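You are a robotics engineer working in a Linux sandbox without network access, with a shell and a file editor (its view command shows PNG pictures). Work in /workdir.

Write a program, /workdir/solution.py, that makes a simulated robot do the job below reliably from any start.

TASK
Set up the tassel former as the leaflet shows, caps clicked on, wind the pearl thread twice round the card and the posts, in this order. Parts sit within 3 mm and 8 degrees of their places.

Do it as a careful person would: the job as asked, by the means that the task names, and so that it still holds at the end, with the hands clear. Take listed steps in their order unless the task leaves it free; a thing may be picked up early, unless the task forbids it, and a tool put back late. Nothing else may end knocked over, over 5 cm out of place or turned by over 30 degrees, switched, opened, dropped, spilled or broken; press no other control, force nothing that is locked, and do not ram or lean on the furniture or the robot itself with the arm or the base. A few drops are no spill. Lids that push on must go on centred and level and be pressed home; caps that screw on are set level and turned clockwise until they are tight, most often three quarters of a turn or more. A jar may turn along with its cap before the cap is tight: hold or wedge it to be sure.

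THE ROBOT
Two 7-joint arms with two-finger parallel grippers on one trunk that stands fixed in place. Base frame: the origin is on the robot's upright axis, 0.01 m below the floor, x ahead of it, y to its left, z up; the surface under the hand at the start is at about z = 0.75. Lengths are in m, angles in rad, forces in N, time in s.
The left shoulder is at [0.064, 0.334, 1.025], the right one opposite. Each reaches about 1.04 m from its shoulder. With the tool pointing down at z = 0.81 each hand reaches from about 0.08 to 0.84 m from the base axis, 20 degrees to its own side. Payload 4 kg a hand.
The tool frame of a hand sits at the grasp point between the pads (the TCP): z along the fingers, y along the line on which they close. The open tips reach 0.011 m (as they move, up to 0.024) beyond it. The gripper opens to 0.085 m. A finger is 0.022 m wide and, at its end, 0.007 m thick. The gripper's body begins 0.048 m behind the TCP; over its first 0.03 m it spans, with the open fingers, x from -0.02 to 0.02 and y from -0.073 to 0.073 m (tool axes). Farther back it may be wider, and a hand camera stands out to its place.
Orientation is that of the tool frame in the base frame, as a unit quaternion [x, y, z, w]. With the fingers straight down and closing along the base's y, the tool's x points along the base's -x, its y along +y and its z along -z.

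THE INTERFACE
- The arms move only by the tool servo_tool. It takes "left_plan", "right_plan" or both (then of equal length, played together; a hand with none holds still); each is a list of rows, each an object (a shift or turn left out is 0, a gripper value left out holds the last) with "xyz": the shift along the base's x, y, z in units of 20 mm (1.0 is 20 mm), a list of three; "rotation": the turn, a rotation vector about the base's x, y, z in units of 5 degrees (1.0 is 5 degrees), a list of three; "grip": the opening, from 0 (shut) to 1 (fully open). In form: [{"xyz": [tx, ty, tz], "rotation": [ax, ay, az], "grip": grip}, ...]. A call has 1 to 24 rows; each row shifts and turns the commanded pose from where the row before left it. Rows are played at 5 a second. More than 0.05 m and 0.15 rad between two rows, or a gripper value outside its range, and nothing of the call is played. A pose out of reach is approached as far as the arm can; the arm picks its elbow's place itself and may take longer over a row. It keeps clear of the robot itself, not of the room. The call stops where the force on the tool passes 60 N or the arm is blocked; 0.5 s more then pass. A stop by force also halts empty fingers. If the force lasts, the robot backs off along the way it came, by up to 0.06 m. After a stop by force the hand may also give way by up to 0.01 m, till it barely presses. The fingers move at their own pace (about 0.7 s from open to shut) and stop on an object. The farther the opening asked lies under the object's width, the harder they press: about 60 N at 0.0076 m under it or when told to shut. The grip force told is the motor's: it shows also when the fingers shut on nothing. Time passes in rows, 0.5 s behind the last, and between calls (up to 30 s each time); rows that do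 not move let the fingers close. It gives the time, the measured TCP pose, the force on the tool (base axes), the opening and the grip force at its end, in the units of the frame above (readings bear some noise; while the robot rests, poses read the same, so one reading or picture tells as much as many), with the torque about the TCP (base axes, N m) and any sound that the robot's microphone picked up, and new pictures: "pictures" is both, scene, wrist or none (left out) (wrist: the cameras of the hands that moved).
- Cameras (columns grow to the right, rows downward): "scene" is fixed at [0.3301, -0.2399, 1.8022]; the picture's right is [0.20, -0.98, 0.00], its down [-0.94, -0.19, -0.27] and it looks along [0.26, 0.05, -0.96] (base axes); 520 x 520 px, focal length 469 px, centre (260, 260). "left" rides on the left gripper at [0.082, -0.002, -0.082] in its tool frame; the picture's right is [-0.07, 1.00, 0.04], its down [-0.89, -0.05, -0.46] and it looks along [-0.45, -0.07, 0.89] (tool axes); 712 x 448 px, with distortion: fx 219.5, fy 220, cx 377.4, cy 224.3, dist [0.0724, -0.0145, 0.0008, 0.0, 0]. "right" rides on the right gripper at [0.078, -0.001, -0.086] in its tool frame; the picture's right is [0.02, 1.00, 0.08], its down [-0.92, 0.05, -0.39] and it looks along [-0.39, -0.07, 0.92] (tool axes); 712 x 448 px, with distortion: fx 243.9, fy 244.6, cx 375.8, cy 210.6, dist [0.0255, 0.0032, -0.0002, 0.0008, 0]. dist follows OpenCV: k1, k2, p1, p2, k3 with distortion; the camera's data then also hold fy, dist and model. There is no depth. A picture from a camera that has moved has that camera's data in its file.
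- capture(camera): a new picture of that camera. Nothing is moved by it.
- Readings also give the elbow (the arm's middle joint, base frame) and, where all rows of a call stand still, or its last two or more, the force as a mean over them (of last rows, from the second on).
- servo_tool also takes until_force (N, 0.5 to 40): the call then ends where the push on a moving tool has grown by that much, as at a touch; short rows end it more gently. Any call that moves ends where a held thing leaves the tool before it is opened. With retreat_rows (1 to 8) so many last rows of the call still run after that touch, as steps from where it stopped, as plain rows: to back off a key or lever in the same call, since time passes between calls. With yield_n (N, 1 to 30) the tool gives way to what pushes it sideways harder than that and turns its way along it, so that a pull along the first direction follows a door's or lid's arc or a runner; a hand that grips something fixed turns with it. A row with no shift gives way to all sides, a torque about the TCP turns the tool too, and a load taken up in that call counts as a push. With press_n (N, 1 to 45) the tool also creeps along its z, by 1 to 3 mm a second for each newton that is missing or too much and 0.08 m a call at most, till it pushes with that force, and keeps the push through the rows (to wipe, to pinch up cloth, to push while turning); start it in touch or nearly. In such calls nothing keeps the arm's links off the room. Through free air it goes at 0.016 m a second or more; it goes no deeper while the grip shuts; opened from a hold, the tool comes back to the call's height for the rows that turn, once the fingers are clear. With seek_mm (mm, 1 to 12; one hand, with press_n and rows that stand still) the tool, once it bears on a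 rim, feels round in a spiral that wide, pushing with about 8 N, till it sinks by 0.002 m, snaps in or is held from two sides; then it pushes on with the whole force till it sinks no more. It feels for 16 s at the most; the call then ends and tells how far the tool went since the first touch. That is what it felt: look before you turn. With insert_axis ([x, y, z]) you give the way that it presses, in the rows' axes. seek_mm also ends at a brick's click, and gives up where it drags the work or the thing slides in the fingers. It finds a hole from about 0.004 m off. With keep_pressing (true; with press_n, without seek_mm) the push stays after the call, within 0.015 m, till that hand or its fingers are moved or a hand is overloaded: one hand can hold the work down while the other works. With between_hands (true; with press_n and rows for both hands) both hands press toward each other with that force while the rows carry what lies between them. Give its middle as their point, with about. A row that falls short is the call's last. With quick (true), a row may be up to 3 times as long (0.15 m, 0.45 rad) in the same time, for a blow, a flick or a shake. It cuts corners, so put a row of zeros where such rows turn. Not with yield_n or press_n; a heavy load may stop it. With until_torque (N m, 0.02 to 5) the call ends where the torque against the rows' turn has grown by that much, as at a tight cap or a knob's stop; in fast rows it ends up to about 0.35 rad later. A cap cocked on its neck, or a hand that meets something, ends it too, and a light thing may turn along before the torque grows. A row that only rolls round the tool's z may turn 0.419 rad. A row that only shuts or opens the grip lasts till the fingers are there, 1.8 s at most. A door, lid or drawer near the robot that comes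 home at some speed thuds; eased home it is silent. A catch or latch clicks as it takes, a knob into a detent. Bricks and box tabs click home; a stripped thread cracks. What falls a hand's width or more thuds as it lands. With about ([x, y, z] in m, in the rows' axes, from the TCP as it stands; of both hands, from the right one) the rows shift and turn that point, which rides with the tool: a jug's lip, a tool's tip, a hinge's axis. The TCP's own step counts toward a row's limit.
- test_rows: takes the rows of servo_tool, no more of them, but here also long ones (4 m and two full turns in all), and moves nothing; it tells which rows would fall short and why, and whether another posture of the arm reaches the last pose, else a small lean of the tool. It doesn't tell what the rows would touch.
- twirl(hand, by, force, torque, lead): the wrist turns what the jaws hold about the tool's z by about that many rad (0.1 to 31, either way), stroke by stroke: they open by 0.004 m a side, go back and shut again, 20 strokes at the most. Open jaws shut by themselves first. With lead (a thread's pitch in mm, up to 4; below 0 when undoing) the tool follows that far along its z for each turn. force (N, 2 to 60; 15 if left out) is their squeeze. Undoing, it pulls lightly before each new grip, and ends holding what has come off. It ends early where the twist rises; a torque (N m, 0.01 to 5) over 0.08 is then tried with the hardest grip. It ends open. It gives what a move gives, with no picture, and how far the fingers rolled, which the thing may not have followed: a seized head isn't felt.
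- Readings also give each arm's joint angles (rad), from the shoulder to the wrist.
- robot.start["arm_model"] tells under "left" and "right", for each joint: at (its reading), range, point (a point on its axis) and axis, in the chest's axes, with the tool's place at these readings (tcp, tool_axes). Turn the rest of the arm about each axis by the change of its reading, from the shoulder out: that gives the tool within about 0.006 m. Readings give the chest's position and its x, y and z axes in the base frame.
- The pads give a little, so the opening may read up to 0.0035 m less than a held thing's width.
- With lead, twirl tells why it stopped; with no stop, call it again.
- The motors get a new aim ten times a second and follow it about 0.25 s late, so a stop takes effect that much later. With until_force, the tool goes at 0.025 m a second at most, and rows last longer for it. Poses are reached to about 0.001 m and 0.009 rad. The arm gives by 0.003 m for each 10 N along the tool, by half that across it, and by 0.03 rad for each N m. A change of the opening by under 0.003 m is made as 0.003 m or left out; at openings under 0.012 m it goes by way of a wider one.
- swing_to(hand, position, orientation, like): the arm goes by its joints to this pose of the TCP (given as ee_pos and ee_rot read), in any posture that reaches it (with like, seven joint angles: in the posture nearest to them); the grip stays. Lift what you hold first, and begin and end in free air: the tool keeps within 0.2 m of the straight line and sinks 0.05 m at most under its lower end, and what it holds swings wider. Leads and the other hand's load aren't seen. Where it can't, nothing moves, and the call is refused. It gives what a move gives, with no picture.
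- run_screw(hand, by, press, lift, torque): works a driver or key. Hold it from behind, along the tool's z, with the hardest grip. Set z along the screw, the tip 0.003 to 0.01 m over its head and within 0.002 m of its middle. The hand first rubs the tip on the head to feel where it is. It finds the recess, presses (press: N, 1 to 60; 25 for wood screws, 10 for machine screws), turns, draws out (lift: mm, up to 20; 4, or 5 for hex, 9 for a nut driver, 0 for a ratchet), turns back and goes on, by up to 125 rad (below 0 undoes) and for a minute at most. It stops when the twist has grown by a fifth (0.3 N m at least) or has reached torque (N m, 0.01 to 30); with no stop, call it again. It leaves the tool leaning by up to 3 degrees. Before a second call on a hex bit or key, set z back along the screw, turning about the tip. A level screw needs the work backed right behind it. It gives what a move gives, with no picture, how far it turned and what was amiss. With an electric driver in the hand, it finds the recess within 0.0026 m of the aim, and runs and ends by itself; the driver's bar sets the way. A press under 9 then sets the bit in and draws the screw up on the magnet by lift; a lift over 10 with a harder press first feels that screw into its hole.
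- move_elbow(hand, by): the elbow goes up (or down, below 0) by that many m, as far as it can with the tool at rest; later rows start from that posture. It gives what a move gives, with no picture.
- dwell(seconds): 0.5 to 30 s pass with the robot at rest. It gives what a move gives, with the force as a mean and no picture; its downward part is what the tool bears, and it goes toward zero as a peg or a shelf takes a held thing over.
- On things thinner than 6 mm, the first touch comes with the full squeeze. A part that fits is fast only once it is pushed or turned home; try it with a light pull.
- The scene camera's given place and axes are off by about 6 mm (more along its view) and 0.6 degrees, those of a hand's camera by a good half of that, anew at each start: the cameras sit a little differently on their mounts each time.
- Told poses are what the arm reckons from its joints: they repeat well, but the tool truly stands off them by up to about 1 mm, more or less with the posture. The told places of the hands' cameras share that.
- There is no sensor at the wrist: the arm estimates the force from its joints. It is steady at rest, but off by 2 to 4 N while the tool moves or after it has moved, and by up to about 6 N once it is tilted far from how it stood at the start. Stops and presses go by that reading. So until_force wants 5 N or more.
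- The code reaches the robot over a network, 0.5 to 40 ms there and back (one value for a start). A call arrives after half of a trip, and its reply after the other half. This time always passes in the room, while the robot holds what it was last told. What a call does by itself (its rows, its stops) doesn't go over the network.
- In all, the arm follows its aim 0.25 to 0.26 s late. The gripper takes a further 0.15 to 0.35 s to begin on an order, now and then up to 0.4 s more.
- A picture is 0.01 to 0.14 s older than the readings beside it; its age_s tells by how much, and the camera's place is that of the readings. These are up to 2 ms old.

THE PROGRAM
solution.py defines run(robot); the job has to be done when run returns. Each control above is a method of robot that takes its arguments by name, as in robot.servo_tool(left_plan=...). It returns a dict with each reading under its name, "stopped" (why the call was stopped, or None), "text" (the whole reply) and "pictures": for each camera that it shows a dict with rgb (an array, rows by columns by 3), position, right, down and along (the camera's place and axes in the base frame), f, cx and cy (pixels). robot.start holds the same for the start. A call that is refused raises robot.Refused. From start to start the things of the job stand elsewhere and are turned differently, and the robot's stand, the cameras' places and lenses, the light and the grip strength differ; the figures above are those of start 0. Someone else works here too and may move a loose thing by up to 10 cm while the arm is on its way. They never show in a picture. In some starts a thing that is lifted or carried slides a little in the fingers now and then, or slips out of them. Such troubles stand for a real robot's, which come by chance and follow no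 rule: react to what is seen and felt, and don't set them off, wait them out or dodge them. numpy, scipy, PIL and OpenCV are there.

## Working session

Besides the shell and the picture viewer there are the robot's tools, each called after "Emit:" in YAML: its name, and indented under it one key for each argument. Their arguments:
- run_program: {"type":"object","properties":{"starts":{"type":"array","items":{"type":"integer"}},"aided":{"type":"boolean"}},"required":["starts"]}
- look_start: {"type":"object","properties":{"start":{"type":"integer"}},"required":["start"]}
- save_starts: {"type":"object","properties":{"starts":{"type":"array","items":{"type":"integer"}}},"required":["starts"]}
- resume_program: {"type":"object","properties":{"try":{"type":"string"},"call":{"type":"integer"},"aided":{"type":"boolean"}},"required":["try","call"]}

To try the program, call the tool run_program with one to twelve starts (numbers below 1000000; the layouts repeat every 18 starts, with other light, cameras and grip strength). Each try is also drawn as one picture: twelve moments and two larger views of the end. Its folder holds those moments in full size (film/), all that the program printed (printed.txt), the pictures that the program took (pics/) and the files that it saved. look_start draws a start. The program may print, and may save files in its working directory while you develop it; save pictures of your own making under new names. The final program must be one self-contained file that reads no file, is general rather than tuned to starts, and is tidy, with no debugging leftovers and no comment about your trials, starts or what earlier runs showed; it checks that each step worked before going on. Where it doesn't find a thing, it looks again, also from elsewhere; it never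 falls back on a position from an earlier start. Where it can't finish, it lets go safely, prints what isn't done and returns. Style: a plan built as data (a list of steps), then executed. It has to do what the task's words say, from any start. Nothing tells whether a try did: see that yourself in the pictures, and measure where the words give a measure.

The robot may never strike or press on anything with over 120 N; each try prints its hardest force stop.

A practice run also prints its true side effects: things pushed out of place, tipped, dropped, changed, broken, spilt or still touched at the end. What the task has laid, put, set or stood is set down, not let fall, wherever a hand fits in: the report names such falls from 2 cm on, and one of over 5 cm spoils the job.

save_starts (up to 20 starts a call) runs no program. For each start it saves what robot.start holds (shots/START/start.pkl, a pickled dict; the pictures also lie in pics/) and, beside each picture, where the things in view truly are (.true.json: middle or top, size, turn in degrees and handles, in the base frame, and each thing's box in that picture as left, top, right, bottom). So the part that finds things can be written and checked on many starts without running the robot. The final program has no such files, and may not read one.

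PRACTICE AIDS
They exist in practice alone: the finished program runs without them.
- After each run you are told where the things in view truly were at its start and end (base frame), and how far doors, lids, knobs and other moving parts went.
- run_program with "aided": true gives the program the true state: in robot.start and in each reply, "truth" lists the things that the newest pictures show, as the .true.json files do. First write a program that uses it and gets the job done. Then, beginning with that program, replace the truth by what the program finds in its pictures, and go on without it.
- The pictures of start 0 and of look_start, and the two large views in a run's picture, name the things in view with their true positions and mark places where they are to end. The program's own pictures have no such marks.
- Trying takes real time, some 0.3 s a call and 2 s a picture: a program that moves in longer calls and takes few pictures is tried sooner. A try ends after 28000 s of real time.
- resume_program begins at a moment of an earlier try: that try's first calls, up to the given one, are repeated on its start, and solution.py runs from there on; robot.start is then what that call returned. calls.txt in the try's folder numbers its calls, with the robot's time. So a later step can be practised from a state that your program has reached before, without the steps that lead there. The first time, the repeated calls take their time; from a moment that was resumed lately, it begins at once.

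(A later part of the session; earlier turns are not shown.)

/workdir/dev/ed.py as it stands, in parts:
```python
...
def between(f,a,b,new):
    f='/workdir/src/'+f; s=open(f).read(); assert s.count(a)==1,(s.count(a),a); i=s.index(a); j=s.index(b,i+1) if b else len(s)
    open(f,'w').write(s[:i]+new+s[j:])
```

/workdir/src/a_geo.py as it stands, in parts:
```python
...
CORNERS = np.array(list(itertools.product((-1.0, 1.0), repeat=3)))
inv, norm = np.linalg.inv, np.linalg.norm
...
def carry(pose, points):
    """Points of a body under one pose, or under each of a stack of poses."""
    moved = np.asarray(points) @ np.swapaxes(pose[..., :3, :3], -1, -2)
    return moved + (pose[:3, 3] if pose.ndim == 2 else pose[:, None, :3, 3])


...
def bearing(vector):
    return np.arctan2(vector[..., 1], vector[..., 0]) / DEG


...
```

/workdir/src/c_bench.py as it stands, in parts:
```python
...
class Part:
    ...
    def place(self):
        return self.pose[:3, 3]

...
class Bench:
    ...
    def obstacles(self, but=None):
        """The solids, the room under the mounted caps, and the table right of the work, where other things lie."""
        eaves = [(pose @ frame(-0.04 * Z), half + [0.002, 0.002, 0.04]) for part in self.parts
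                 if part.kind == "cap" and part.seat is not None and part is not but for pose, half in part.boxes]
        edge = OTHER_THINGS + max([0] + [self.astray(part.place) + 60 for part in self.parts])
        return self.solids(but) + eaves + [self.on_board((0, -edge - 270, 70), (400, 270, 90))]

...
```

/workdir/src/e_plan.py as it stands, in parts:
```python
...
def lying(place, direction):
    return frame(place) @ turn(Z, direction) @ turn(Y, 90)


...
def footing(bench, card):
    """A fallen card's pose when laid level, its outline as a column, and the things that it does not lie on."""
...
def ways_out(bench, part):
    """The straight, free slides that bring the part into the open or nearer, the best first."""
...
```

```bash
cd /workdir/dev; sed -n 351,700p ../src/f_job.py
```

```text
        arm.move([(raised(arm.pose, 0.02), 0.008), (raised(arm.pose, rise), 0.02)])

    def set_down(self, arm, put):
        self.travel(arm, raised(put, 0.03), step=0.012 if arm.part.kind == "bead" else 0.03)
        arm.move([(raised(put, 0.006), 0.005), (raised(put, -0.003), 0.0015)], until_force=5)
        self.release(arm, 0.06)

    def push(self, part):
        """Push a part to a better place. Tells whether there was a way."""
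        found = plan_push(self.bench, self.arms, part)
        if not found:
            return False
        arm, start, shift, lead = found
        note(" push", arm.name, carry(inv(self.bench.board) @ start, [-0.008, 0, tip_reach(0)]) / self.bench.k, arm.angles(start)[:2], shift / MM, lead / MM)  #DEV
        self.park(arm.other)
        arm.grip(0)
        tips = carry(start, lattice([-0.008], span(0.005, 0.005), [tip_reach(0)]))
        if part.flat and (tips[:, 2] - self.bench.floor(tips)).min() < 0.003:
            start = raised(start, self.touch(arm, start, 0.005) + 0.0003)
            arm.go(start)
        elif self.touch(arm, start, 0) > 0.003:
            raise Trouble(f"the fingers met something beside the {part.kind}")
        arm.go(frame(shift) @ start, 0.01, until_force=7 if part.flat else 10)
        note(" pushed", (arm.pose - start)[:3, 3] / MM, arm.read("ft_force"))  #DEV
        part.pose = frame(unit(shift) * max(norm((arm.pose - start)[:3, 3]) - lead, 0)) @ part.pose
        arm.move([(frame(-0.003 * unit(shift)) @ raised(arm.pose, 0.003), 0.01), (raised(arm.pose, 0.035), 0.01)],
                 until_force=20)
        return True

    def slide(self, card):
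        """Slide a card over the board's edge under the fingertips. Tells whether there was a way."""
        arm, found = self.right, plan_slide(self.bench, self.right, card)
        if not found:
            return False
        gap, way = found
        note(" slide", gap, (inv(self.bench.board) @ way)[[0, len(way) // 2, -1], :3, 3] / self.bench.k, arm.angles(way[[0, len(way) // 2, -1]])[:, :2], len(way))  #DEV
        self.park(arm.other)
        self.touch(arm, way[0], 0.008, gap)
        under = inv(way[0]) @ card.pose
        for pose in way[:9]:
            before = arm.pose
            arm.go(raised(pose, (before - pose)[2, 3]), 0.003, press_n=9, insert_axis=[0, 0, -1])
            card.pose = pose @ under
            note(" slid", (arm.pose - pose)[:3, 3] / MM, arm.read("ft_force"))  #DEV
            if arm.read("ft_force")[:2] @ unit((before - pose)[:2, 3]) > 7:
                break
        arm.go(raised(arm.pose, 0.02), 0.005, until_force=20)
        return True

    def make_room(self, card):
        """Move a cap away from a fallen card. Tells whether there was one."""
        near = [cap for cap in self.bench.loose("cap") if norm(cap.place - card.place) < ROOM_FOR_CARD]
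        if near:
            grasp = self.fetch("cap", lambda cap: plan_to_spot(self.bench, self.arms, cap) if cap in near else None)
            self.set_down(grasp.arm, grasp.put)
        return bool(near)

    def dislodge(self, part):
        """Get a part that the fingers cannot take to lie better."""
        bench, means = self.bench, [self.push]
        if part.flat:
            top = carry(part.pose, part.shape.skin)[:, 2].max() - bench.board[2, 3]
            means = [self.push, self.make_room] if top > 0.006 else [self.slide, self.make_room, self.push]
            means *= bool(bench.floor(carry(part.pose, part.shape.skin)).max() > bench.table)
        part.misses += 1
        if not any(move(part) for move in means):
            raise Trouble(f"the fingers cannot get at the {part.kind}")
        if part.flat:  # the board may have gone along
            self.register(self.look_round(carry(bench.stand, 0.065 * Z), 0.14, FRONT_VIEWS[1:]))

    def fetch(self, kind, plan):
        """Take a part by the grasp that plan(part) gives; where that is awkward, first move the part."""
        bench = self.bench
        for _ in range(8):
            if self.stuck:
                (part, views), self.stuck = self.stuck, None
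            else:
                if all(part.misses > 1 and part.merit < SURE for part in bench.loose(kind)):
                    self.hunt(kind)
                if not bench.loose(kind):
                    raise Trouble(f"no loose {kind} is to be seen")
                part = min(bench.loose(kind), key=lambda part: part.misses + getattr(plan(part), "cost", 9))
                views = self.inspect(part)
            stash("plan " + kind, views, part)  #DEV
            grasp = direct = plan(part)
            if not direct or not (part.laid or part.upright):
                grasp = cheapest(filter(None, [direct, plan_to_spot(bench, self.arms, part)]))
            if grasp is None:
                self.dislodge(part)
                continue
            note(" plan", grasp is direct, grasp.arm.name, grasp.cost, part.flat or grasp.arm.angles(grasp.pick), grasp.end_lean, grasp.opening / MM, grasp.short)  #DEV
            self.pick(part, grasp, views)
            if grasp is direct:
                return grasp
            self.set_down(grasp.arm, grasp.put)
            part.misses, part.laid = 0, True
        raise Trouble(f"the {kind} does not come to lie as needed")

    def recover(self):
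        """After a trouble: put back what is still held, and get both hands up."""
        for arm in self.arms:
            with contextlib.suppress(Trouble):
                if arm.holding and arm.part.kind != "bead":
                    back = arm.origin @ inv(arm.hold)
                    self.travel(arm, raised(back, 0.03))
                    if arm.part.kind in ("post", "card") and arm.origin[2, 2] > 0.9:
                        self.lower(arm, back, FEELERS, 0.018)
            with contextlib.suppress(Trouble):
                if arm.holding:
                    arm.go(raised(arm.pose, self.bench.table - arm.pose[2, 3]), 0.002, until_force=5)
                    self.release(arm, 0.06)
            with contextlib.suppress(Trouble):
                if arm.part:
                    self.bench.parts.remove(arm.part)
                    self.lost_at, arm.part = arm.pose[:3, 3], None
                if arm.pose[2, 3] < WORK_HEIGHT + 0.12:
                    arm.go(raised(arm.pose, 0.05), 0.015)

    # ------------------------------------------------------------ building

    def seat_goal(self, arm, side):
        """The tool pose at which the held part is in its seat."""
        part = arm.part
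        seat, now = seat_pose(self.bench, part.kind, side), arm.pose @ arm.hold
        if part.kind in ROUND:
            level = Rotation.align_vectors(Z, now[:3, 2])[0].as_matrix()
            return frame(seat[:3, 3], level @ now[:3, :3]) @ inv(arm.hold)
        alike = [seat @ turn(axis, 180) for axis in (0 * Z, X, Y, Z)]
        return min(alike, key=lambda pose: norm(pose[:3, :3] - now[:3, :3])) @ inv(arm.hold)

    def line_up(self, arm, side, side_view=None):
        """Hold the part over its seat, by what both cameras see; gives the tool pose at the seat."""
        hover = HANDLING[arm.part.kind].hover * self.bench.k
        for _ in range(4):
            self.measure_hold(arm, [arm.look(), side_view or arm.other.look()])
            goal, side_view = self.seat_goal(arm, side), None
            over, skin = arm.eased(raised(goal, hover)[None])[0], carry(arm.hold, arm.part.shape.skin)
            if norm(carry(over, skin) - carry(arm.pose, skin), axis=1).max() < 0.003:
                break
            arm.go(over, 0.005)
        return goal

    def lower(self, arm, goal, feelers, entry, short=0):
        """Lower the held part along its guide, feeling for the way in. Tells whether it got there."""
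        legs = [(entry - 0.008, 0.002), (short + 0.004, 0.005), (short or -0.003, 0.002)]
        for shift in feelers:
            aim = frame(self.bench.stand[:3, :2] @ shift * MM) @ goal
            arm.go(raised(aim, entry + 0.003), 0.003)
            for force in (6, 10, 15):
                left = arm.pose[2, 3] - goal[2, 3]
                arm.move([(raised(aim, left), 1)] + [(raised(aim, height), step) for height, step in legs
                                                     if height < left], until_force=force)
                left = arm.pose[2, 3] - goal[2, 3]
                note(" lower", shift, force, "left", left / MM, "entry", entry / MM, (arm.pose - aim)[:2, 3] / MM, arm.read("ft_force"))  #DEV
                if left < short + 0.0045:
                    return True
                if left > entry - 0.005:
                    break
            arm.go(raised(arm.pose, max(entry + 0.007 - left, 0.003)), 0.005)
        return False

    @staticmethod
    def press(arm, top):
        """Press on a cap from above with the shut fingertips, till it is heard to click."""
        axes, lean = arm.pose[:3, :3], arm.angles(arm.pose)[1]
        touch = frame(top - axes @ [-min(0.6 * lean, 7.5) * MM, 0, tip_reach(0)], axes)
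        arm.grip(0)
        for depth in (0.018, 0.028, 0.04):
            arm.go(raised(touch, 0.008), 0.008)
            arm.go(raised(touch, -depth), 0.003, until_force=40)
            note(" press", arm.clicked, (arm.pose - touch)[:3, 3] / MM, arm.read("ft_force"), str(arm.reading["stopped"])[:20])  #DEV
            arm.go(raised(arm.pose, depth + 0.008), 0.008)
            if arm.clicked:
                break

    def mount(self, kind, side):
        """Bring a part of this kind to its seat."""
        bench = self.bench
        grasp = self.fetch(kind, lambda part: plan_to_seat(bench, self.arms, part, side))
        arm, hover, entry = grasp.arm, HANDLING[kind].hover * bench.k, HANDLING[kind].entry * bench.k
        self.travel(arm, raised(grasp.put, hover - grasp.short), step=0.03)
        side_view, arm.clicked = self.watch(arm.other, hover), False
        for feelers in (FEELERS[:1], FEELERS[:5], FEELERS):
            if self.lower(arm, self.line_up(arm, side, side_view), feelers, entry, grasp.short):
                break
            arm.go(raised(self.seat_goal(arm, side), hover), 0.005)
            side_view = None
        else:
            raise Trouble(f"the {kind} does not go into its place")
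        arm.part.seat = side
        self.release(arm, max(bench.stand[2, 3] + 0.185 - arm.pose[2, 3], 0.03))
        if kind == "cap" and not arm.clicked:
            self.press(arm, carry(seat_pose(bench, kind, side), 10 * bench.k * Z))
        if kind == "cap" and arm.clicked:
            self.clicked.add(side)

    def is_seated(self, kind, side):
        """Look whether a part of this kind is in the seat; note one that is stuck on the way there."""
        bench = self.bench
        put = [part for part in bench.parts if (part.kind, part.seat) == (kind, side)]
        part = Part(kind, bench.shapes[kind], seat_pose(bench, kind, side))
        bench.parts.append(part)
        try:
            views = self.look_round(part.place, 0.14, FRONT_VIEWS)
            bench.parts = [other for other in bench.parts if other not in put]
            stash("seated " + kind, views, part, side=side)  #DEV
            self.register(views)
        finally:
            bench.parts.remove(part)
        bench.prepare(views, kind)
        seat, doubt = seat_pose(bench, kind, side), spread(0.8, 0.8, 0.8, 1, 1, 1)
        heights = np.arange(0, HANDLING[kind].entry + 3, 1.5) * bench.k
        poses = np.array([raised(seat, height) for height in heights])
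        rough = climb(views, part.shape, poses, doubt, unlikely=0.12 * (heights > 0))
        part.pose = refine(views, part.shape, rough, doubt)
        note(" SEATED", kind, versus(kind, part.pose), (part.pose - seat)[:3, 3] / MM, support(views, part.shape, part.pose[None]))  #DEV
        show("seated", views, part.shape, part.pose)  #DEV
        merit, high = support(views, part.shape, part.pose[None])[0], part.pose[2, 3] - seat[2, 3] > 0.003
        there = merit > 0.25
        if kind == "card":
            there, high = (high and merit > SURE, True) if bench.gap_is_open(views) else (merit > 0.2, False)
            note(" gap", bench.last)  #DEV
        if not there:
            self.lost_at = part.place if put else self.lost_at
            return False
        bench.parts.append(part)
        if high or kind == "cap" and side not in self.clicked:
            self.stuck = part, views
            return False
        part.pose, part.seat = seat, side
        return True

    # ------------------------------------------------------------ winding

    def bead_bearing(self, bead):
        return self.wound + wrap(bearing(carry(inv(self.bench.stand), bead.place)) - self.wound)

    def bead_is_round(self):
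        return any(self.bead_bearing(bead) < WINDING_END + 20 for bead in self.bench.loose("bead"))

    def wind(self):
        """Lead the bead clockwise round the former at the card's height, and lay it down beside it."""
        bench, arm = self.bench, self.right
        if self.bead_is_round():
            return
        grasp = self.fetch("bead", lambda bead: cheapest(grasps(bench, arm, bead, 0, 0)))
        bead, axes = arm.part, attitude(bearing(bench.stand[:3, 0]), 25)
        bearings, places = winding_way(self.wound, min(self.wound - 1, WINDING_END))
        self.travel(arm, frame(carry(bench.stand, places[0]) - axes @ arm.hold[:3, 3], axes), step=0.012)
        if abs(wrap(self.wound)) > 50:  # from behind the former, the gripper hides the stand
            self.register([arm.look()])
        poses = [frame(place - axes @ arm.hold[:3, 3], axes) for place in carry(bench.stand, places)]
        for start in range(1, len(poses), 12):
            self.wound = bearings[start:start + 12].mean()
            arm.move([(pose, 0.02) for pose in poses[start:start + 12]])
            note(" wind", self.wound, arm.gap / MM, arm.read("ft_force"))  #DEV
        self.wound = bearings[-1]
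        for end in (104, 112, 120, 128):
            onward = frame(bench.stand[:3, 3], bench.board[:3, :3]) @ turn(Z, -end)
            spots = carry(onward, lattice([0.092, 0.1, 0.108], [0], [8.6 * bench.k]))
            laid = with_put(bench, bead, grasp._replace(cost=0, end_lean=38), spots, range(-15, 46, 15), 0.05)
            if laid.cost < 1.3:
                break
        note(" lay", end, laid.cost, (inv(bench.stand) @ laid.put)[:3, 3], arm.angles(laid.put))  #DEV
        self.set_down(arm, laid.put)

    def is_wound(self):
        """Look whether the bead lies beyond the second turn, the thread crosses the card and the caps are on."""
        bench = self.bench
        if not self.bead_is_round():
            return False
        self.inspect(bench.loose("bead")[0])
        views = self.look_round(carry(bench.stand, 0.065 * Z), 0.14, FRONT_VIEWS)
        tops = self.look_round(carry(bench.stand, 0.13 * Z), 0.14, FRONT_VIEWS[:1])
        stash("wound", views + tops)  #DEV
        self.register(views + tops)
        show("wound", views + tops, bench.shapes["stand"], bench.stand, lift=0.05)  #DEV
        caps = []
        for cap in (part for part in bench.parts if part.kind == "cap" and part.seat is not None):
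            bench.prepare(tops, "cap", cap)
            pose = climb(tops, cap.shape, cap.pose[None], spread(1, 1, 1, 1, 1, 1))
            caps.append(support(tops, cap.shape, pose[None])[0])
        note(" WOUND", self.bead_bearing(bench.loose("bead")[0]), caps, bench.strands(views), bench.last)  #DEV
        return self.bead_is_round() and bench.strands(views) > 0 and min(caps) > FOUND


class Step(NamedTuple):
    aim: str
    do: Callable
    check: Callable
    arguments: tuple = ()


PLAN = [
    Step("find the things", Job.survey, Job.is_parked),
    Step("right post in its socket", Job.mount, Job.is_seated, ("post", -1)),
    Step("left post in its socket", Job.mount, Job.is_seated, ("post", 1)),
    Step("collar on the right post", Job.mount, Job.is_seated, ("collar", -1)),
    Step("collar on the left post", Job.mount, Job.is_seated, ("collar", 1)),
    Step("card in the grooves", Job.mount, Job.is_seated, ("card", 0)),
    Step("cap clicked on the right post", Job.mount, Job.is_seated, ("cap", -1)),
    Step("cap clicked on the left post", Job.mount, Job.is_seated, ("cap", 1)),
    Step("thread wound twice round the finished former", Job.wind, Job.is_wound),
    Step("hands clear", Job.park, Job.is_parked),
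]
TRIES = 6


def attempt(job, step, action, times=1):
    """Run one of a step's actions; after each trouble, make things safe. Gives its result, or None."""
    for _ in range(times):
        try:
            return action(job, *step.arguments)
        except (Trouble, ValueError) as trouble:
            print(f"{step.aim}: {trouble}")
            job.recover()
    return None


def run(robot):
    job = Job(robot)
    for number, step in enumerate(PLAN):
        note("==", step.aim); stash("step %d" % number)  #DEV
        for _ in range(TRIES):
            attempt(job, step, step.do)
            if attempt(job, step, step.check, times=3):
                break
        else:
            if job.bench:
                attempt(job, PLAN[-1], Job.park)
            print("Not done:", "; ".join(step.aim for step in PLAN[number:-1]))
            return
    print("The former is set up and the thread is wound twice round it.")
```

```bash
cd /workdir/dev; cat t76.py; cat multidrop.py; cat cs.py; cat build.py
```

```text
from off import *
ims=[]
for a in sys.argv[1:]:
    run,n=a.split(':'); n=int(n)
    for s,job,V,o in stashes(run,'plan card',n,n):
        b=job.bench; t0=time.time()
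        top = carry(o.pose, o.shape.skin)[:, 2].max() - b.board[2, 3]
        im=np.full((300,330,3),255,np.uint8); y0=carry(inv(b.board),o.place)[1]
        def box(P,h,c):
            q=carry(inv(b.board)@P,CORNERS*h); px=np.c_[165-(q[:,1]-y0)*1200,115-q[:,0]*1200]
            cv2.polylines(im,[cv2.convexHull((px*16).astype(np.int32))],True,c,1,cv2.LINE_AA,4)
        for P,h in b.solids(o)+b.ground()[1:]: box(P,h,(0,0,0))
        H=o.shape.boxes[0][1]
        if top>0.006:
            f=plan_push(b,job.arms,o); txt='push'
            if f:
                box(frame(f[2]-f[3]*unit(f[2]))@o.pose,H,(0,160,0)); box(f[1]@frame(tip_reach(0)*Z),[.011,.0075,0],(0,0,255))
                txt+=' %s z%.0f %s'%(f[0].name,carry(inv(b.board)@f[1],[-.008,0,tip_reach(0)])[2]/b.k,f[0].angles(f[1])[:2].round())
        else:
            f=plan_slide(b,job.right,o); txt='slide'
            if f:
                for P in f[1]: box(P@inv(f[1][0])@o.pose,H,(120,160,255))
                box(P@inv(f[1][0])@o.pose,H,(0,160,0)); txt+=' %.3f n%d'%(f[0],len(f[1]))
        box(*o.boxes[0],(255,0,0)); cv2.putText(im,a+' %s %.0fs'%(txt,time.time()-t0),(2,12),0,0.42,(200,0,200)); ims.append(im)
sheet(ims,4)

PLAN[:] = PLAN[:6] + PLAN[-1:]
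TRIES = 8
_watch = Job.watch
def _watch2(job, arm, descent):
    h = arm.other
    if h.part.kind == 'card' and _S.setdefault('drops', 0) < 3:
        _S['drops'] += 1; _S['slides'] = 0
        rng = np.random.default_rng(int(1e6 * job.bench.scale) + _S['drops'])
        way = rng.uniform(40, 260); up = min(way, 125)
        goal = carry(job.bench.board, np.array([-3, -168 + way - up, 40 + up]) * job.bench.k) + rng.normal(0, 0.002, 3)
        card = h.pose @ h.hold
        yaw = wrap(bearing(job.bench.board[:3, 0]) - bearing(card[:3, 0]), 180) * (1 - (way - up) / 168)
        job.travel(h, frame(goal) @ turn(Z, yaw) @ frame(-card[:3, 3]) @ h.pose)
        print('TEST: fingers opened on purpose at way', round(way)); h.grip(h.width + 0.03)
        h.grip(0); h.go(raised(h.pose, 0.005))
    return _watch(job, arm, descent)
Job.watch = _watch2
_slide = Job.slide
def _slide2(job, card):
    _S['slides'] = _S.get('slides', 0) + 1
    if _S['slides'] > 6: raise RuntimeError('enough')
    _slide(job, card)
Job.slide = _slide2
import sys,glob,re
for d in sorted(glob.glob('/workdir/runs/%s_start%s'%(sys.argv[1],sys.argv[2] if len(sys.argv)>2 else '*'))):
    L=open(d+'/log.txt').read().split('== card')[-1].splitlines()[1:]; print('=====',d[-12:])
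    for i,l in enumerate(L):
        if re.search(r'register|watch|  gap \[|SEATED|heard|slipped|  over|  touch|^ ',l): continue
        if '  slid ' in l and '  slid ' in L[i+1]: continue
        if '  slid ' in l: l+=' n=%d'%next(k for k in range(1,99) if '  slid ' not in L[i-k])
        if 'hunt' in l or 'search' in l: l=re.sub(r'(\[\S+ \S+) [^\]]*\]',r'\1]',l)
        if 'slide ' in l: l=re.sub(r'(?<=\d)\.\d+(?=[ \]])','',l.replace('0.0','.0',1))
        print(l[:140])
import sys,glob
s=''.join(open(f).read() for f in sorted(glob.glob('/workdir/src/[a-z]_*.py')))
if 'final' in sys.argv: s=''.join(l for l in s.splitlines(True) if '#DEV' not in l)
else:
    s+=open('/workdir/dev/devtail.py').read()
    for f in sys.argv[1:]: s+=open(f).read()
compile(s,'solution','exec'); open('/workdir/solution.py','w').write(s)
```

```bash
cd /workdir/dev; grep -n "def clearance" -A22 ../src/a_geo.py; grep -n "def obstacles" -A14 ../src/c_bench.py; grep -n "def solids" -A14 ../src/c_bench.py;  grep -n "def holders" -A14 ../src/c_bench.py; grep -n "def floor" -A10 ../src/c_bench.py; grep -n "def ground" -A8 ../src/c_bench.py; cat ed.py
```

```text
93:def clearance(poses, carried, boxes):
94-    """For each pose of a body made of the carried boxes, its gap to the nearest of the other boxes."""
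95-    moved = np.concatenate([poses @ local for local, _ in carried])
96-    halves = np.repeat([half for _, half in carried], len(poses), 0)
97-    least = np.full(len(moved), 0.1)
98-    for pose, half in boxes:
99-        local = inv(pose) @ moved
100-        near = norm(np.maximum(np.abs(local[:, :3, 3]) - half, 0), axis=1) - norm(halves, axis=1) < least
101-        own = np.swapaxes(local[near, :3, :3], 1, 2)
102-        crossed = np.cross(own[:, :, None], np.eye(3)).reshape(-1, 9, 3)
103-        axes = unit(np.concatenate([own, own * 0 + np.eye(3), crossed + 1e-9], 1))
104-        gaps = (np.abs(axes @ local[near, :3, 3:]) - np.abs(axes) @ half[:, None]
105-                - np.abs(axes @ local[near, :3, :3]) @ halves[near, :, None])
106-        least[near] = np.minimum(least[near], gaps.max((1, 2)))
107-    return least.reshape(len(carried), -1).min(0)
108-
109-
110-# ---------------------------------------------------------------- models
111-
112-class Shape:
113-    """A body as solid boxes, short edge pieces and sample points on its surface."""
114-
115-    def __init__(self, scale, colour=None, trust=1):
135:    def obstacles(self, but=None):
136-        """The solids, the room under the mounted caps, and the table right of the work, where other things lie."""
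137-        eaves = [(pose @ frame(-0.04 * Z), half + [0.002, 0.002, 0.04]) for part in self.parts
138-                 if part.kind == "cap" and part.seat is not None and part is not but for pose, half in part.boxes]
139-        edge = OTHER_THINGS + max([0] + [self.astray(part.place) + 60 for part in self.parts])
140-        return self.solids(but) + eaves + [self.on_board((0, -edge - 270, 70), (400, 270, 90))]
141-
142-    def astray(self, place):
143-        """How many mm a place lies within the part of the table where the other things are."""
144-        return -carry(inv(self.board), place)[1] / self.k - OTHER_THINGS
145-
146-    def is_found(self, merit, pose):
147-        """Whether a fit is good enough; among the other things, which are not known, it has to be better."""
148-        return merit > FOUND and (merit > SURE or self.astray(pose[:3, 3]) < 0)
149-
130:    def solids(self, but=None):
131-        """Everything that stands on the table or on the board, as boxes."""
132-        parts = [box for part in self.parts if part is not but for box in part.boxes]
133-        return parts + self.holders() + self.shapes["stand"].placed(self.stand) + self.leaflet
134-
135-    def obstacles(self, but=None):
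136-        """The solids, the room under the mounted caps, and the table right of the work, where other things lie."""
137-        eaves = [(pose @ frame(-0.04 * Z), half + [0.002, 0.002, 0.04]) for part in self.parts
138-                 if part.kind == "cap" and part.seat is not None and part is not but for pose, half in part.boxes]
139-        edge = OTHER_THINGS + max([0] + [self.astray(part.place) + 60 for part in self.parts])
140-        return self.solids(but) + eaves + [self.on_board((0, -edge - 270, 70), (400, 270, 90))]
141-
142-    def astray(self, place):
143-        """How many mm a place lies within the part of the table where the other things are."""
144-        return -carry(inv(self.board), place)[1] / self.k - OTHER_THINGS
112:    def holders(self):
113-        return self.shapes["board"].placed(self.board)[1:]
114-
115-    def find_leaflet(self, views):
116-        """Note where the leaflet leans, so that the hands keep off it. Tells whether it was seen."""
117-        shape = leaflet_shape()
118-        for view in views:
119-            view.expect(shape.colour)
120-        poses = np.array([self.board @ frame([x, y, -10 * self.k]) @ turn(Z, yaw) @ turn(Y, -55)
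121-                          for x, y, yaw in lattice(np.arange(0.11, 0.26, 0.007), span(0.12, 0.01), span(8, 4))])
122-        doubt = spread(5, 5, 0.5, 0.2, 0.2, 2)
123-        pose = climb(views, shape, poses, doubt)
124-        self.leaflet = shape.placed(refine(views, shape, pose, doubt))[:1]
125-        return support(views, shape, pose[None])[0] > FOUND / 2
126-
174:    def floor(self, points, wider=0):
175-        """The height of the table, the board, a holder or the stand under each point."""
176-        height = np.full(points.shape[:-1], self.table)
177-        for pose, half in self.ground(wider)[1:] + self.holders() + self.shapes["stand"].placed(self.stand):
178-            over = (np.abs((points - pose[:3, 3]) @ pose[:3, :2]) < half[:2]).all(-1)
179-            height[over] = pose[2, 3] + half[2]
180-        return height
181-
182-    def rested(self, shape, poses):
183-        """The poses lowered onto what is under them, and tipped where the shape would tip."""
184-        arms = carry(poses, shape.skin) - poses[:, None, :3, 3]
150:    def ground(self, wider=0):
151-        """The table and the board as boxes, the board wider by some mm."""
152-        return [self.on_board((0, 0, -30), (900, 1200, 20)), self.on_board((0, 0, -5), (120 + wider, 240 + wider, 5))]
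153-
154-    def put_stand(self, pose):
155-        """Take the stand, with what is mounted on it, to be at this pose."""
156-        for part in self.parts:
157-            if part.seat is not None:
158-                part.pose = pose @ inv(self.stand) @ part.pose
def sub(f,*pairs):
    f='/workdir/src/'+f; s=open(f).read()
    for a,b in zip(pairs[::2],pairs[1::2]):
        assert s.count(a)==1,(s.count(a),a)
        s=s.replace(a,b)
    open(f,'w').write(s)
def between(f,a,b,new):
    f='/workdir/src/'+f; s=open(f).read(); assert s.count(a)==1,(s.count(a),a); i=s.index(a); j=s.index(b,i+1) if b else len(s)
    open(f,'w').write(s[:i]+new+s[j:])
```

```bash
cd /workdir/dev; cat > e16.py <<'EOF'
from ed import *
between('e_plan.py','def footing(','def ways_out(','''def footing(bench, card):
    """A fallen card's pose when laid level, its outline as a column, and the things that it does not lie on."""
    skin, others = carry(card.pose, card.shape.skin), []
    for pose, half in bench.obstacles(card):
        near = norm(np.maximum(np.abs(carry(inv(pose), skin)) - half, 0), axis=1) < 0.005
        if not (skin[near, 2] > carry(pose, CORNERS * half)[:, 2].max() - 0.003).any():
            others.append((pose, half))
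    flat = lying(np.r_[card.place[:2], bench.board[2, 3] + bench.k], bearing(card.pose[:3, 2]))
    return flat, [(np.eye(4), np.array([30, 24, 40]) * bench.k)], others


''')
EOF
python3 e16.py && python3 build.py && python3 t76.py 026_23:202 026_24:178 026_24:238 027_23:65 027_24:84 027_24:115 029_20:210 029_22:171 029_24:295 029_25:204 029_25:224 029_27:188 029_28:204 029_28:269 029_28:317 029_28:464
```

```text
(no output)
```

View /workdir/v/a.png

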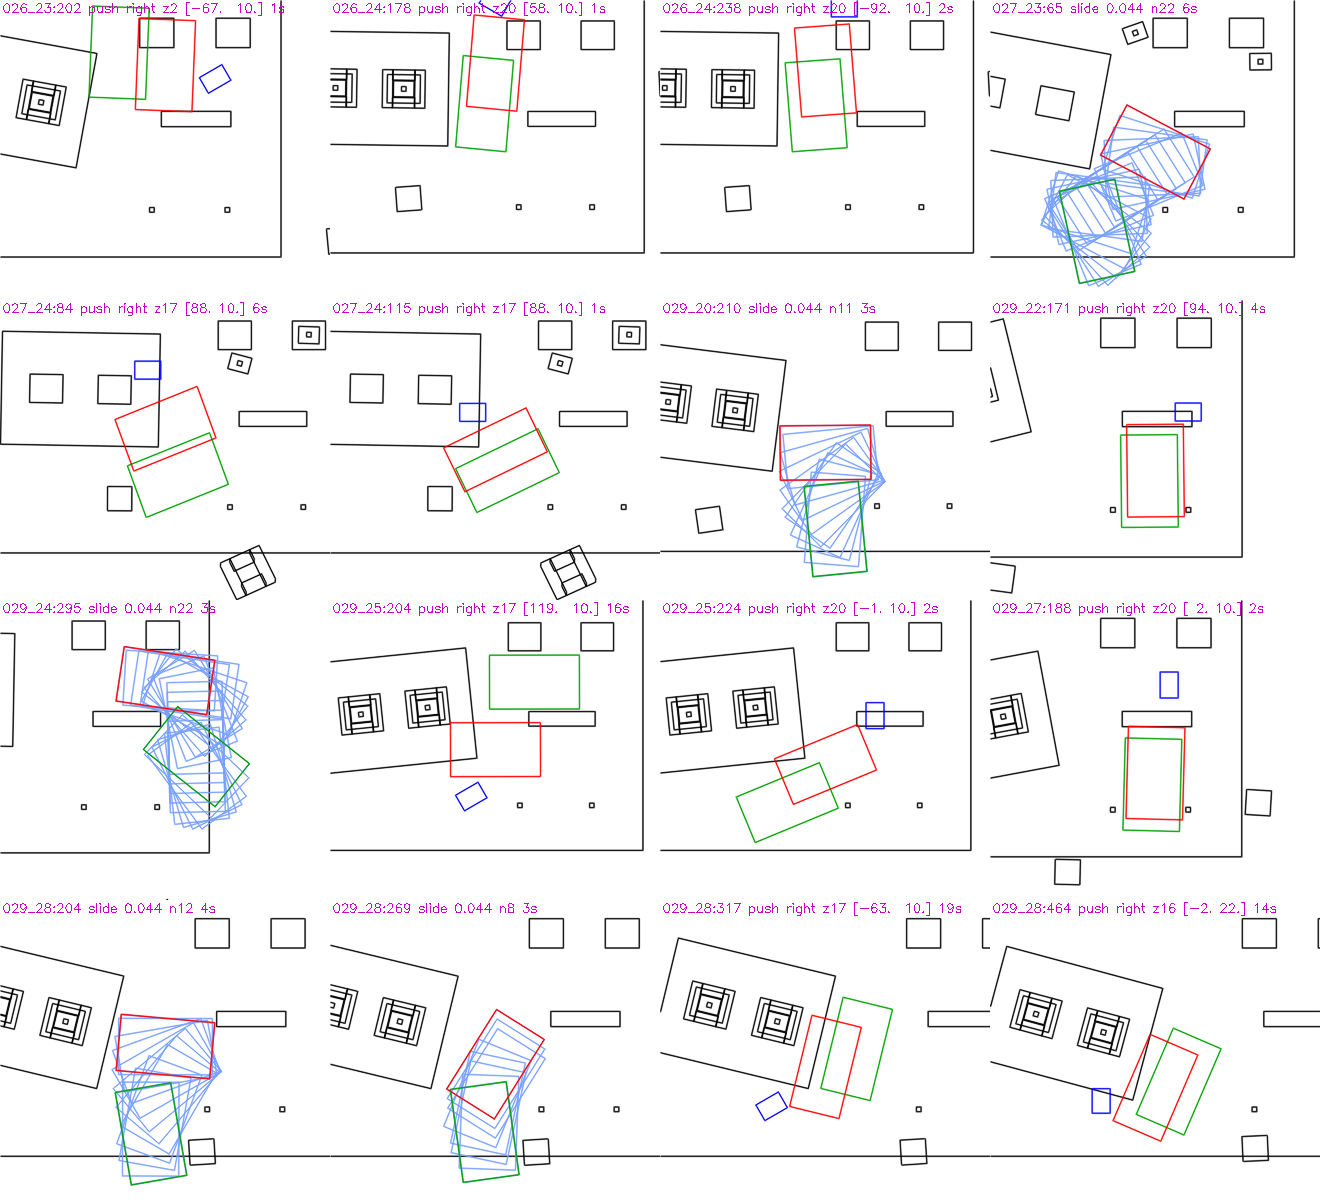

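```bash
cd /workdir/dev; sed -i 's/^    _slide(job, card)$/    return _slide(job, card)/' multidrop.py; tail -4 multidrop.py; python3 build.py multidrop.py
```

```text
    _S['slides'] = _S.get('slides', 0) + 1
    if _S['slides'] > 6: raise RuntimeError('enough')
    return _slide(job, card)
Job.slide = _slide2
```

Emit:
run_program:
  starts: [20,22,24,25,27,28]
  aided: true

```text
start 20: the program ran to its end; ended at 863 s after 372 calls; force stops 0; side effects: none; picture: runs/030_start20/film.png
truly, at the start (base frame, m): grooved post middle [0.673, -0.264, 0.8], turned 86.0 degrees; post collar middle [0.58, 0.04, 0.749], turned 84.0 degrees; grooved post middle [0.669, -0.325, 0.8], turned 86.0 degrees; post collar middle [0.487, -0.022, 0.739], turned -68.0 degrees; laminate former card middle [0.602, -0.29, 0.781], turned -94.0 degrees; red post cap middle [0.531, -0.11, 0.751], turned 33.0 degrees; red post cap middle [0.525, -0.412, 0.742], turned 81.0 degrees; pearl thread middle [0.761, 0.244, 0.737]; card top [0.631, -0.083, 0.817], turned 79.0 degrees; yellow thumb nut middle [0.722, -0.345, 1.39], turned 86.0 degrees; yellow thumb nut middle [0.726, -0.286, 1.39], turned 86.0 degrees; yellow thumb nut middle [0.718, -0.405, 1.39], turned 86.0 degrees; winding stand middle [0.625, -0.11, 0.76], turned -101.0 degrees; maroon winding board middle [0.616, -0.133, 0.747], turned -94.0 degrees; teal end bead middle [0.657, 0.332, 0.743], turned 125.0 degrees; twister crank middle [0.734, -0.164, 1.401], turned -94.0 degrees
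truly, at the end (base frame, m): grooved post middle [0.62, -0.138, 0.815], turned 79.0 degrees; post collar middle [0.62, -0.138, 0.783], turned 79.0 degrees; grooved post middle [0.631, -0.083, 0.815], turned 78.0 degrees; post collar middle [0.631, -0.083, 0.783], turned -101.0 degrees; laminate former card middle [0.516, -0.195, 0.744], turned -71.0 degrees; red post cap middle [0.531, -0.11, 0.751], turned 33.0 degrees; red post cap middle [0.525, -0.412, 0.742], turned 81.0 degrees; pearl thread middle [0.761, 0.244, 0.737]; card top [0.631, -0.083, 0.817], turned 79.0 degrees; teal end bead middle [0.657, 0.332, 0.743], turned 125.0 degrees; pink kurti middle [0.599, -0.666, 0.765], its own corners (two of the hem, then the upper outer ends) [[0.599, -0.586, 0.735], [0.603, -0.659, 0.735], [0.497, -0.708, 0.735], [0.679, -0.616, 0.735]], the middle of its top edge [0.57, -0.748, 0.739], 20% lying open; maroon winding board middle [0.616, -0.133, 0.747], turned -94.0 degrees
TEST: fingers opened on purpose at way 258
card in the grooves: the card slipped out of the fingers
card in the grooves: the right arm has no posture for its way
card in the grooves: the right arm has no posture for its way
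card in the grooves: the right arm has no posture for its way
card in the grooves: the right arm has no posture for its way
card in the grooves: the right arm has no posture for its way
card in the grooves: the right arm has no posture for its way
card in the grooves: the right arm has no posture for its way
Not done: card in the grooves

start 22: the program ran to its end; ended at 866 s after 399 calls; force stops 0; side effects: none; picture: runs/030_start22/film.png
truly, at the start (base frame, m): grooved post middle [0.78, -0.223, 0.81], turned 94.0 degrees; post collar middle [0.668, 0.103, 0.756], turned 102.0 degrees; grooved post middle [0.763, -0.299, 0.81], turned 77.0 degrees; post collar middle [0.619, -0.188, 0.756], turned -172.0 degrees; laminate former card middle [0.71, -0.261, 0.79], turned -86.0 degrees; red post cap middle [0.568, -0.143, 0.749], turned -53.0 degrees; red post cap middle [0.638, -0.115, 0.759], turned -67.0 degrees; pearl thread middle [0.779, 0.268, 0.744]; card top [0.707, -0.051, 0.827], turned 108.0 degrees; teal end bead middle [0.671, 0.353, 0.75], turned 85.0 degrees; winding stand middle [0.716, -0.079, 0.768], turned -72.0 degrees; maroon winding board middle [0.701, -0.096, 0.754], turned -86.0 degrees
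truly, at the end (base frame, m): grooved post middle [0.726, -0.106, 0.825], turned 109.0 degrees; post collar middle [0.726, -0.106, 0.792], turned 109.0 degrees; grooved post middle [0.707, -0.051, 0.825], turned 108.0 degrees; post collar middle [0.707, -0.051, 0.792], turned 108.0 degrees; laminate former card middle [0.621, -0.266, 0.751], turned -86.0 degrees; red post cap middle [0.568, -0.143, 0.749], turned -53.0 degrees; red post cap middle [0.638, -0.115, 0.759], turned -67.0 degrees; pearl thread middle [0.779, 0.268, 0.744]; card top [0.707, -0.051, 0.827], turned 108.0 degrees; teal end bead middle [0.671, 0.353, 0.75], turned 85.0 degrees; pink kurti middle [0.761, -0.626, 0.772], its own corners (two of the hem, then the upper outer ends) [[0.751, -0.548, 0.742], [0.765, -0.619, 0.742], [0.667, -0.683, 0.741], [0.834, -0.566, 0.741]], the middle of its top edge [0.745, -0.712, 0.745], 20% lying open
TEST: fingers opened on purpose at way 100
card in the grooves: the card slipped out of the fingers
TEST: fingers opened on purpose at way 58
card in the grooves: the card slipped out of the fingers
card in the grooves: the fingers met something on their way down
card in the grooves: the fingers met something on their way down
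card in the grooves: the right arm has no posture for its way
card in the grooves: the right arm has no posture for its way
card in the grooves: the right arm has no posture for its way
card in the grooves: the right arm has no posture for its way
Not done: card in the grooves

start 24: the program ran to its end; ended at 944 s after 432 calls; force stops 0; side effects: none; picture: runs/030_start24/film.png
truly, at the start (base frame, m): grooved post middle [0.704, -0.286, 0.806], turned 74.0 degrees; post collar middle [0.678, 0.093, 0.751], turned 139.0 degrees; grooved post middle [0.727, -0.344, 0.806], turned 89.0 degrees; post collar middle [0.53, -0.288, 0.75], turned -67.0 degrees; laminate former card middle [0.658, -0.312, 0.787], turned -91.0 degrees; red post cap middle [0.595, -0.183, 0.757], turned 62.0 degrees; red post cap middle [0.686, -0.405, 0.748], turned 171.0 degrees; pearl thread middle [0.726, 0.164, 0.743]; card top [0.688, -0.124, 0.823], turned 88.0 degrees; maroon winding board middle [0.665, -0.151, 0.752], turned -91.0 degrees; winding stand middle [0.687, -0.152, 0.766], turned -92.0 degrees; teal end bead middle [0.634, 0.253, 0.749], turned 129.0 degrees; pink kurti middle [0.671, -0.685, 0.771], its own corners (two of the hem, then the upper outer ends) [[0.668, -0.605, 0.741], [0.675, -0.678, 0.74], [0.571, -0.732, 0.74], [0.749, -0.632, 0.74]], the middle of its top edge [0.646, -0.768, 0.744], 20% lying open
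truly, at the end (base frame, m): grooved post middle [0.686, -0.18, 0.822], turned 88.0 degrees; post collar middle [0.686, -0.18, 0.789], turned 88.0 degrees; grooved post middle [0.688, -0.123, 0.822], turned 87.0 degrees; post collar middle [0.688, -0.123, 0.789], turned -93.0 degrees; laminate former card middle [0.616, -0.254, 0.75], turned 179.0 degrees; red post cap middle [0.594, -0.182, 0.757], turned 63.0 degrees; red post cap middle [0.686, -0.405, 0.748], turned 171.0 degrees; pearl thread middle [0.726, 0.164, 0.743]; card top [0.688, -0.123, 0.823], turned 87.0 degrees; maroon winding board middle [0.665, -0.151, 0.752], turned -91.0 degrees; winding stand middle [0.687, -0.152, 0.766], turned -93.0 degrees; former leaflet middle [0.907, -0.18, 0.872], turned -92.0 degrees
TEST: fingers opened on purpose at way 125
card in the grooves: the card slipped out of the fingers
TEST: fingers opened on purpose at way 170
card in the grooves: the card slipped out of the fingers
card in the grooves: the card does not come to lie as needed
58, in attempt
    return action(job, *step.arguments)
  File "solution.py", line 1924, in mount
    grasp = self.fetch(kind, lambda part: plan_to_seat(bench, self.arms, part, side))
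  File "solution.py", line 1834, in fetch
    self.dislodge(part)
    ~~~~~~~~~~~~~^^^^^^
  File "solution.py", line 1811, in dislodge
    if not any(move(part) for move in means):
           ~~~^^^^^^^^^^^^^^^^^^^^^^^^^^^^^^
  File "solution.py", line 1811, in <genexpr>
    if not any(move(part) for move in means):
               ~~~~^^^^^^
  File "solution.py", line 2173, in _slide2
    if _S['slides'] > 6: raise RuntimeError('enough')
                         ^^^^^^^^^^^^^^^^^^^^^^^^^^^^
RuntimeError: enough

start 25: the program ran to its end; ended at 759 s after 349 calls; force stops 0; side effects: none; picture: runs/030_start25/film.png
truly, at the start (base frame, m): grooved post middle [0.729, -0.201, 0.811], turned 89.0 degrees; post collar middle [0.571, -0.165, 0.761], turned -65.0 degrees; grooved post middle [0.735, -0.234, 0.811], turned 100.0 degrees; post collar middle [0.58, 0.187, 0.751], turned -98.0 degrees; laminate former card middle [0.661, -0.231, 0.792], turned -91.0 degrees; red post cap middle [0.728, -0.391, 0.754], turned -98.0 degrees; red post cap middle [0.643, -0.355, 0.754], turned -3.0 degrees; pearl thread middle [0.779, 0.29, 0.749]; card top [0.666, -0.064, 0.828], turned 95.0 degrees; teal end bead middle [0.601, 0.337, 0.755], turned 128.0 degrees; winding stand middle [0.669, -0.092, 0.772], turned -85.0 degrees; maroon winding board middle [0.666, -0.074, 0.759], turned -91.0 degrees; pink kurti middle [0.727, -0.63, 0.777], its own corners (two of the hem, then the upper outer ends) [[0.717, -0.552, 0.747], [0.73, -0.623, 0.747], [0.632, -0.686, 0.747], [0.8, -0.571, 0.747]], the middle of its top edge [0.71, -0.716, 0.751], 20% lying open
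truly, at the end (base frame, m): grooved post middle [0.666, -0.064, 0.826], turned 95.0 degrees; post collar middle [0.667, -0.064, 0.794], turned -85.0 degrees; grooved post middle [0.671, -0.119, 0.826], turned 95.0 degrees; post collar middle [0.671, -0.119, 0.794], turned -86.0 degrees; laminate former card middle [0.589, -0.285, 0.756], turned 117.0 degrees; red post cap middle [0.728, -0.391, 0.754], turned -98.0 degrees; red post cap middle [0.643, -0.355, 0.754], turned -3.0 degrees; pearl thread middle [0.779, 0.29, 0.749]; card top [0.666, -0.064, 0.828], turned 95.0 degrees; winding stand middle [0.668, -0.092, 0.772], turned -85.0 degrees; maroon winding board middle [0.665, -0.074, 0.759], turned -91.0 degrees; teal end bead middle [0.601, 0.337, 0.755], turned 128.0 degrees; pink kurti middle [0.727, -0.63, 0.777], its own corners (two of the hem, then the upper outer ends) [[0.717, -0.552, 0.747], [0.73, -0.623, 0.747], [0.632, -0.686, 0.747], [0.8, -0.571, 0.747]], the middle of its top edge [0.71, -0.716, 0.751], 20% lying open; former leaflet middle [0.933, -0.037, 0.878], turned -89.0 degrees
TEST: fingers opened on purpose at way 218
card in the grooves: the card slipped out of the fingers
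58, in attempt
    return action(job, *step.arguments)
  File "solution.py", line 1924, in mount
    grasp = self.fetch(kind, lambda part: plan_to_seat(bench, self.arms, part, side))
  File "solution.py", line 1834, in fetch
    self.dislodge(part)
    ~~~~~~~~~~~~~^^^^^^
  File "solution.py", line 1811, in dislodge
    if not any(move(part) for move in means):
           ~~~^^^^^^^^^^^^^^^^^^^^^^^^^^^^^^
  File "solution.py", line 1811, in <genexpr>
    if not any(move(part) for move in means):
               ~~~~^^^^^^
  File "solution.py", line 2173, in _slide2
    if _S['slides'] > 6: raise RuntimeError('enough')
                         ^^^^^^^^^^^^^^^^^^^^^^^^^^^^
RuntimeError: enough

start 27: the program ran to its end; ended at 1227 s after 507 calls; force stops 0; side effects: none; picture: runs/030_start27/film.png
truly, at the start (base frame, m): grooved post middle [0.699, -0.367, 0.803], turned 92.0 degrees; post collar middle [0.573, 0.049, 0.74], turned 78.0 degrees; grooved post middle [0.701, -0.431, 0.803], turned 92.0 degrees; post collar middle [0.493, -0.194, 0.746], turned 8.0 degrees; laminate former card middle [0.628, -0.401, 0.783], turned -88.0 degrees; red post cap middle [0.561, -0.488, 0.743], turned 156.0 degrees; red post cap middle [0.498, -0.331, 0.743], turned -2.0 degrees; pearl thread middle [0.682, 0.109, 0.739]; card top [0.614, -0.216, 0.82], turned 102.0 degrees; teal end bead middle [0.533, 0.159, 0.742], turned 145.0 degrees
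truly, at the end (base frame, m): grooved post middle [0.625, -0.272, 0.819], turned 102.0 degrees; post collar middle [0.626, -0.273, 0.785], turned 102.0 degrees; grooved post middle [0.613, -0.215, 0.819], turned 102.0 degrees; post collar middle [0.613, -0.215, 0.785], turned -78.0 degrees; laminate former card middle [0.661, -0.138, 0.745], turned 36.0 degrees; red post cap middle [0.561, -0.488, 0.743], turned 156.0 degrees; red post cap middle [0.498, -0.331, 0.743], turned -2.0 degrees; pearl thread middle [0.682, 0.109, 0.739]; card top [0.613, -0.216, 0.82], turned 102.0 degrees; winding stand middle [0.619, -0.244, 0.762], turned -78.0 degrees; teal end bead middle [0.533, 0.159, 0.742], turned 145.0 degrees; maroon winding board middle [0.626, -0.235, 0.748], turned -88.0 degrees; pink kurti middle [0.661, -0.769, 0.766], its own corners (two of the hem, then the upper outer ends) [[0.654, -0.69, 0.736], [0.664, -0.762, 0.735], [0.564, -0.821, 0.735], [0.736, -0.712, 0.735]], the middle of its top edge [0.64, -0.853, 0.739], 20% lying open
TEST: fingers opened on purpose at way 50
card in the grooves: the card slipped out of the fingers
card in the grooves: the right arm did not get where it should
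card in the grooves: the right arm did not get where it should
card in the grooves: there is no free way for the right hand
card in the grooves: there is no free way for the right hand
TEST: fingers opened on purpose at way 255
card in the grooves: the card slipped out of the fingers
card in the grooves: the right arm did not get where it should
card in the grooves: the right arm did not get where it should
Not done: card in the grooves

start 28: the program ran to its end; ended at 836 s after 378 calls; force stops 0; side effects: none; picture: runs/030_start28/film.png
truly, at the start (base frame, m): grooved post middle [0.674, -0.28, 0.818], turned 87.0 degrees; post collar middle [0.514, -0.087, 0.765], turned 91.0 degrees; grooved post middle [0.651, -0.337, 0.818], turned 85.0 degrees; post collar middle [0.532, -0.202, 0.765], turned 154.0 degrees; laminate former card middle [0.601, -0.308, 0.798], turned -93.0 degrees; red post cap middle [0.493, -0.262, 0.768], turned 125.0 degrees; red post cap middle [0.516, -0.411, 0.758], turned -171.0 degrees; pearl thread middle [0.733, 0.293, 0.755]; card top [0.624, -0.099, 0.835], turned 73.0 degrees; winding stand middle [0.615, -0.127, 0.777], turned -107.0 degrees; maroon winding board middle [0.613, -0.145, 0.763], turned -93.0 degrees; pink kurti middle [0.603, -0.678, 0.781], its own corners (two of the hem, then the upper outer ends) [[0.603, -0.599, 0.751], [0.607, -0.671, 0.751], [0.502, -0.722, 0.75], [0.683, -0.628, 0.75]], the middle of its top edge [0.576, -0.761, 0.754], 20% lying open
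truly, at the end (base frame, m): grooved post middle [0.624, -0.099, 0.833], turned 74.0 degrees; post collar middle [0.607, -0.154, 0.8], turned 73.0 degrees; grooved post middle [0.607, -0.154, 0.833], turned 73.0 degrees; post collar middle [0.623, -0.098, 0.8], turned 74.0 degrees; laminate former card middle [0.512, -0.215, 0.76], turned 95.0 degrees; red post cap middle [0.493, -0.262, 0.768], turned 125.0 degrees; red post cap middle [0.516, -0.411, 0.758], turned -171.0 degrees; pearl thread middle [0.733, 0.293, 0.755]; card top [0.623, -0.099, 0.835], turned 73.0 degrees; pink kurti middle [0.603, -0.678, 0.781], its own corners (two of the hem, then the upper outer ends) [[0.603, -0.599, 0.751], [0.607, -0.671, 0.751], [0.502, -0.722, 0.75], [0.683, -0.628, 0.75]], the middle of its top edge [0.576, -0.761, 0.754], 20% lying open; teal end bead middle [0.703, 0.358, 0.759], turned 114.0 degrees; maroon winding board middle [0.613, -0.145, 0.763], turned -93.0 degrees; winding stand middle [0.615, -0.127, 0.777], turned -107.0 degrees
TEST: fingers opened on purpose at way 253
card in the grooves: the card slipped out of the fingers
card in the grooves: the right arm has no posture for its way
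card in the grooves: the right arm has no posture for its way
card in the grooves: the right arm has no posture for its way
card in the grooves: the right arm has no posture for its way
card in the grooves: the right arm has no posture for its way
card in the grooves: the right arm has no posture for its way
card in the grooves: the right arm has no posture for its way
Not done: card in the grooves
```

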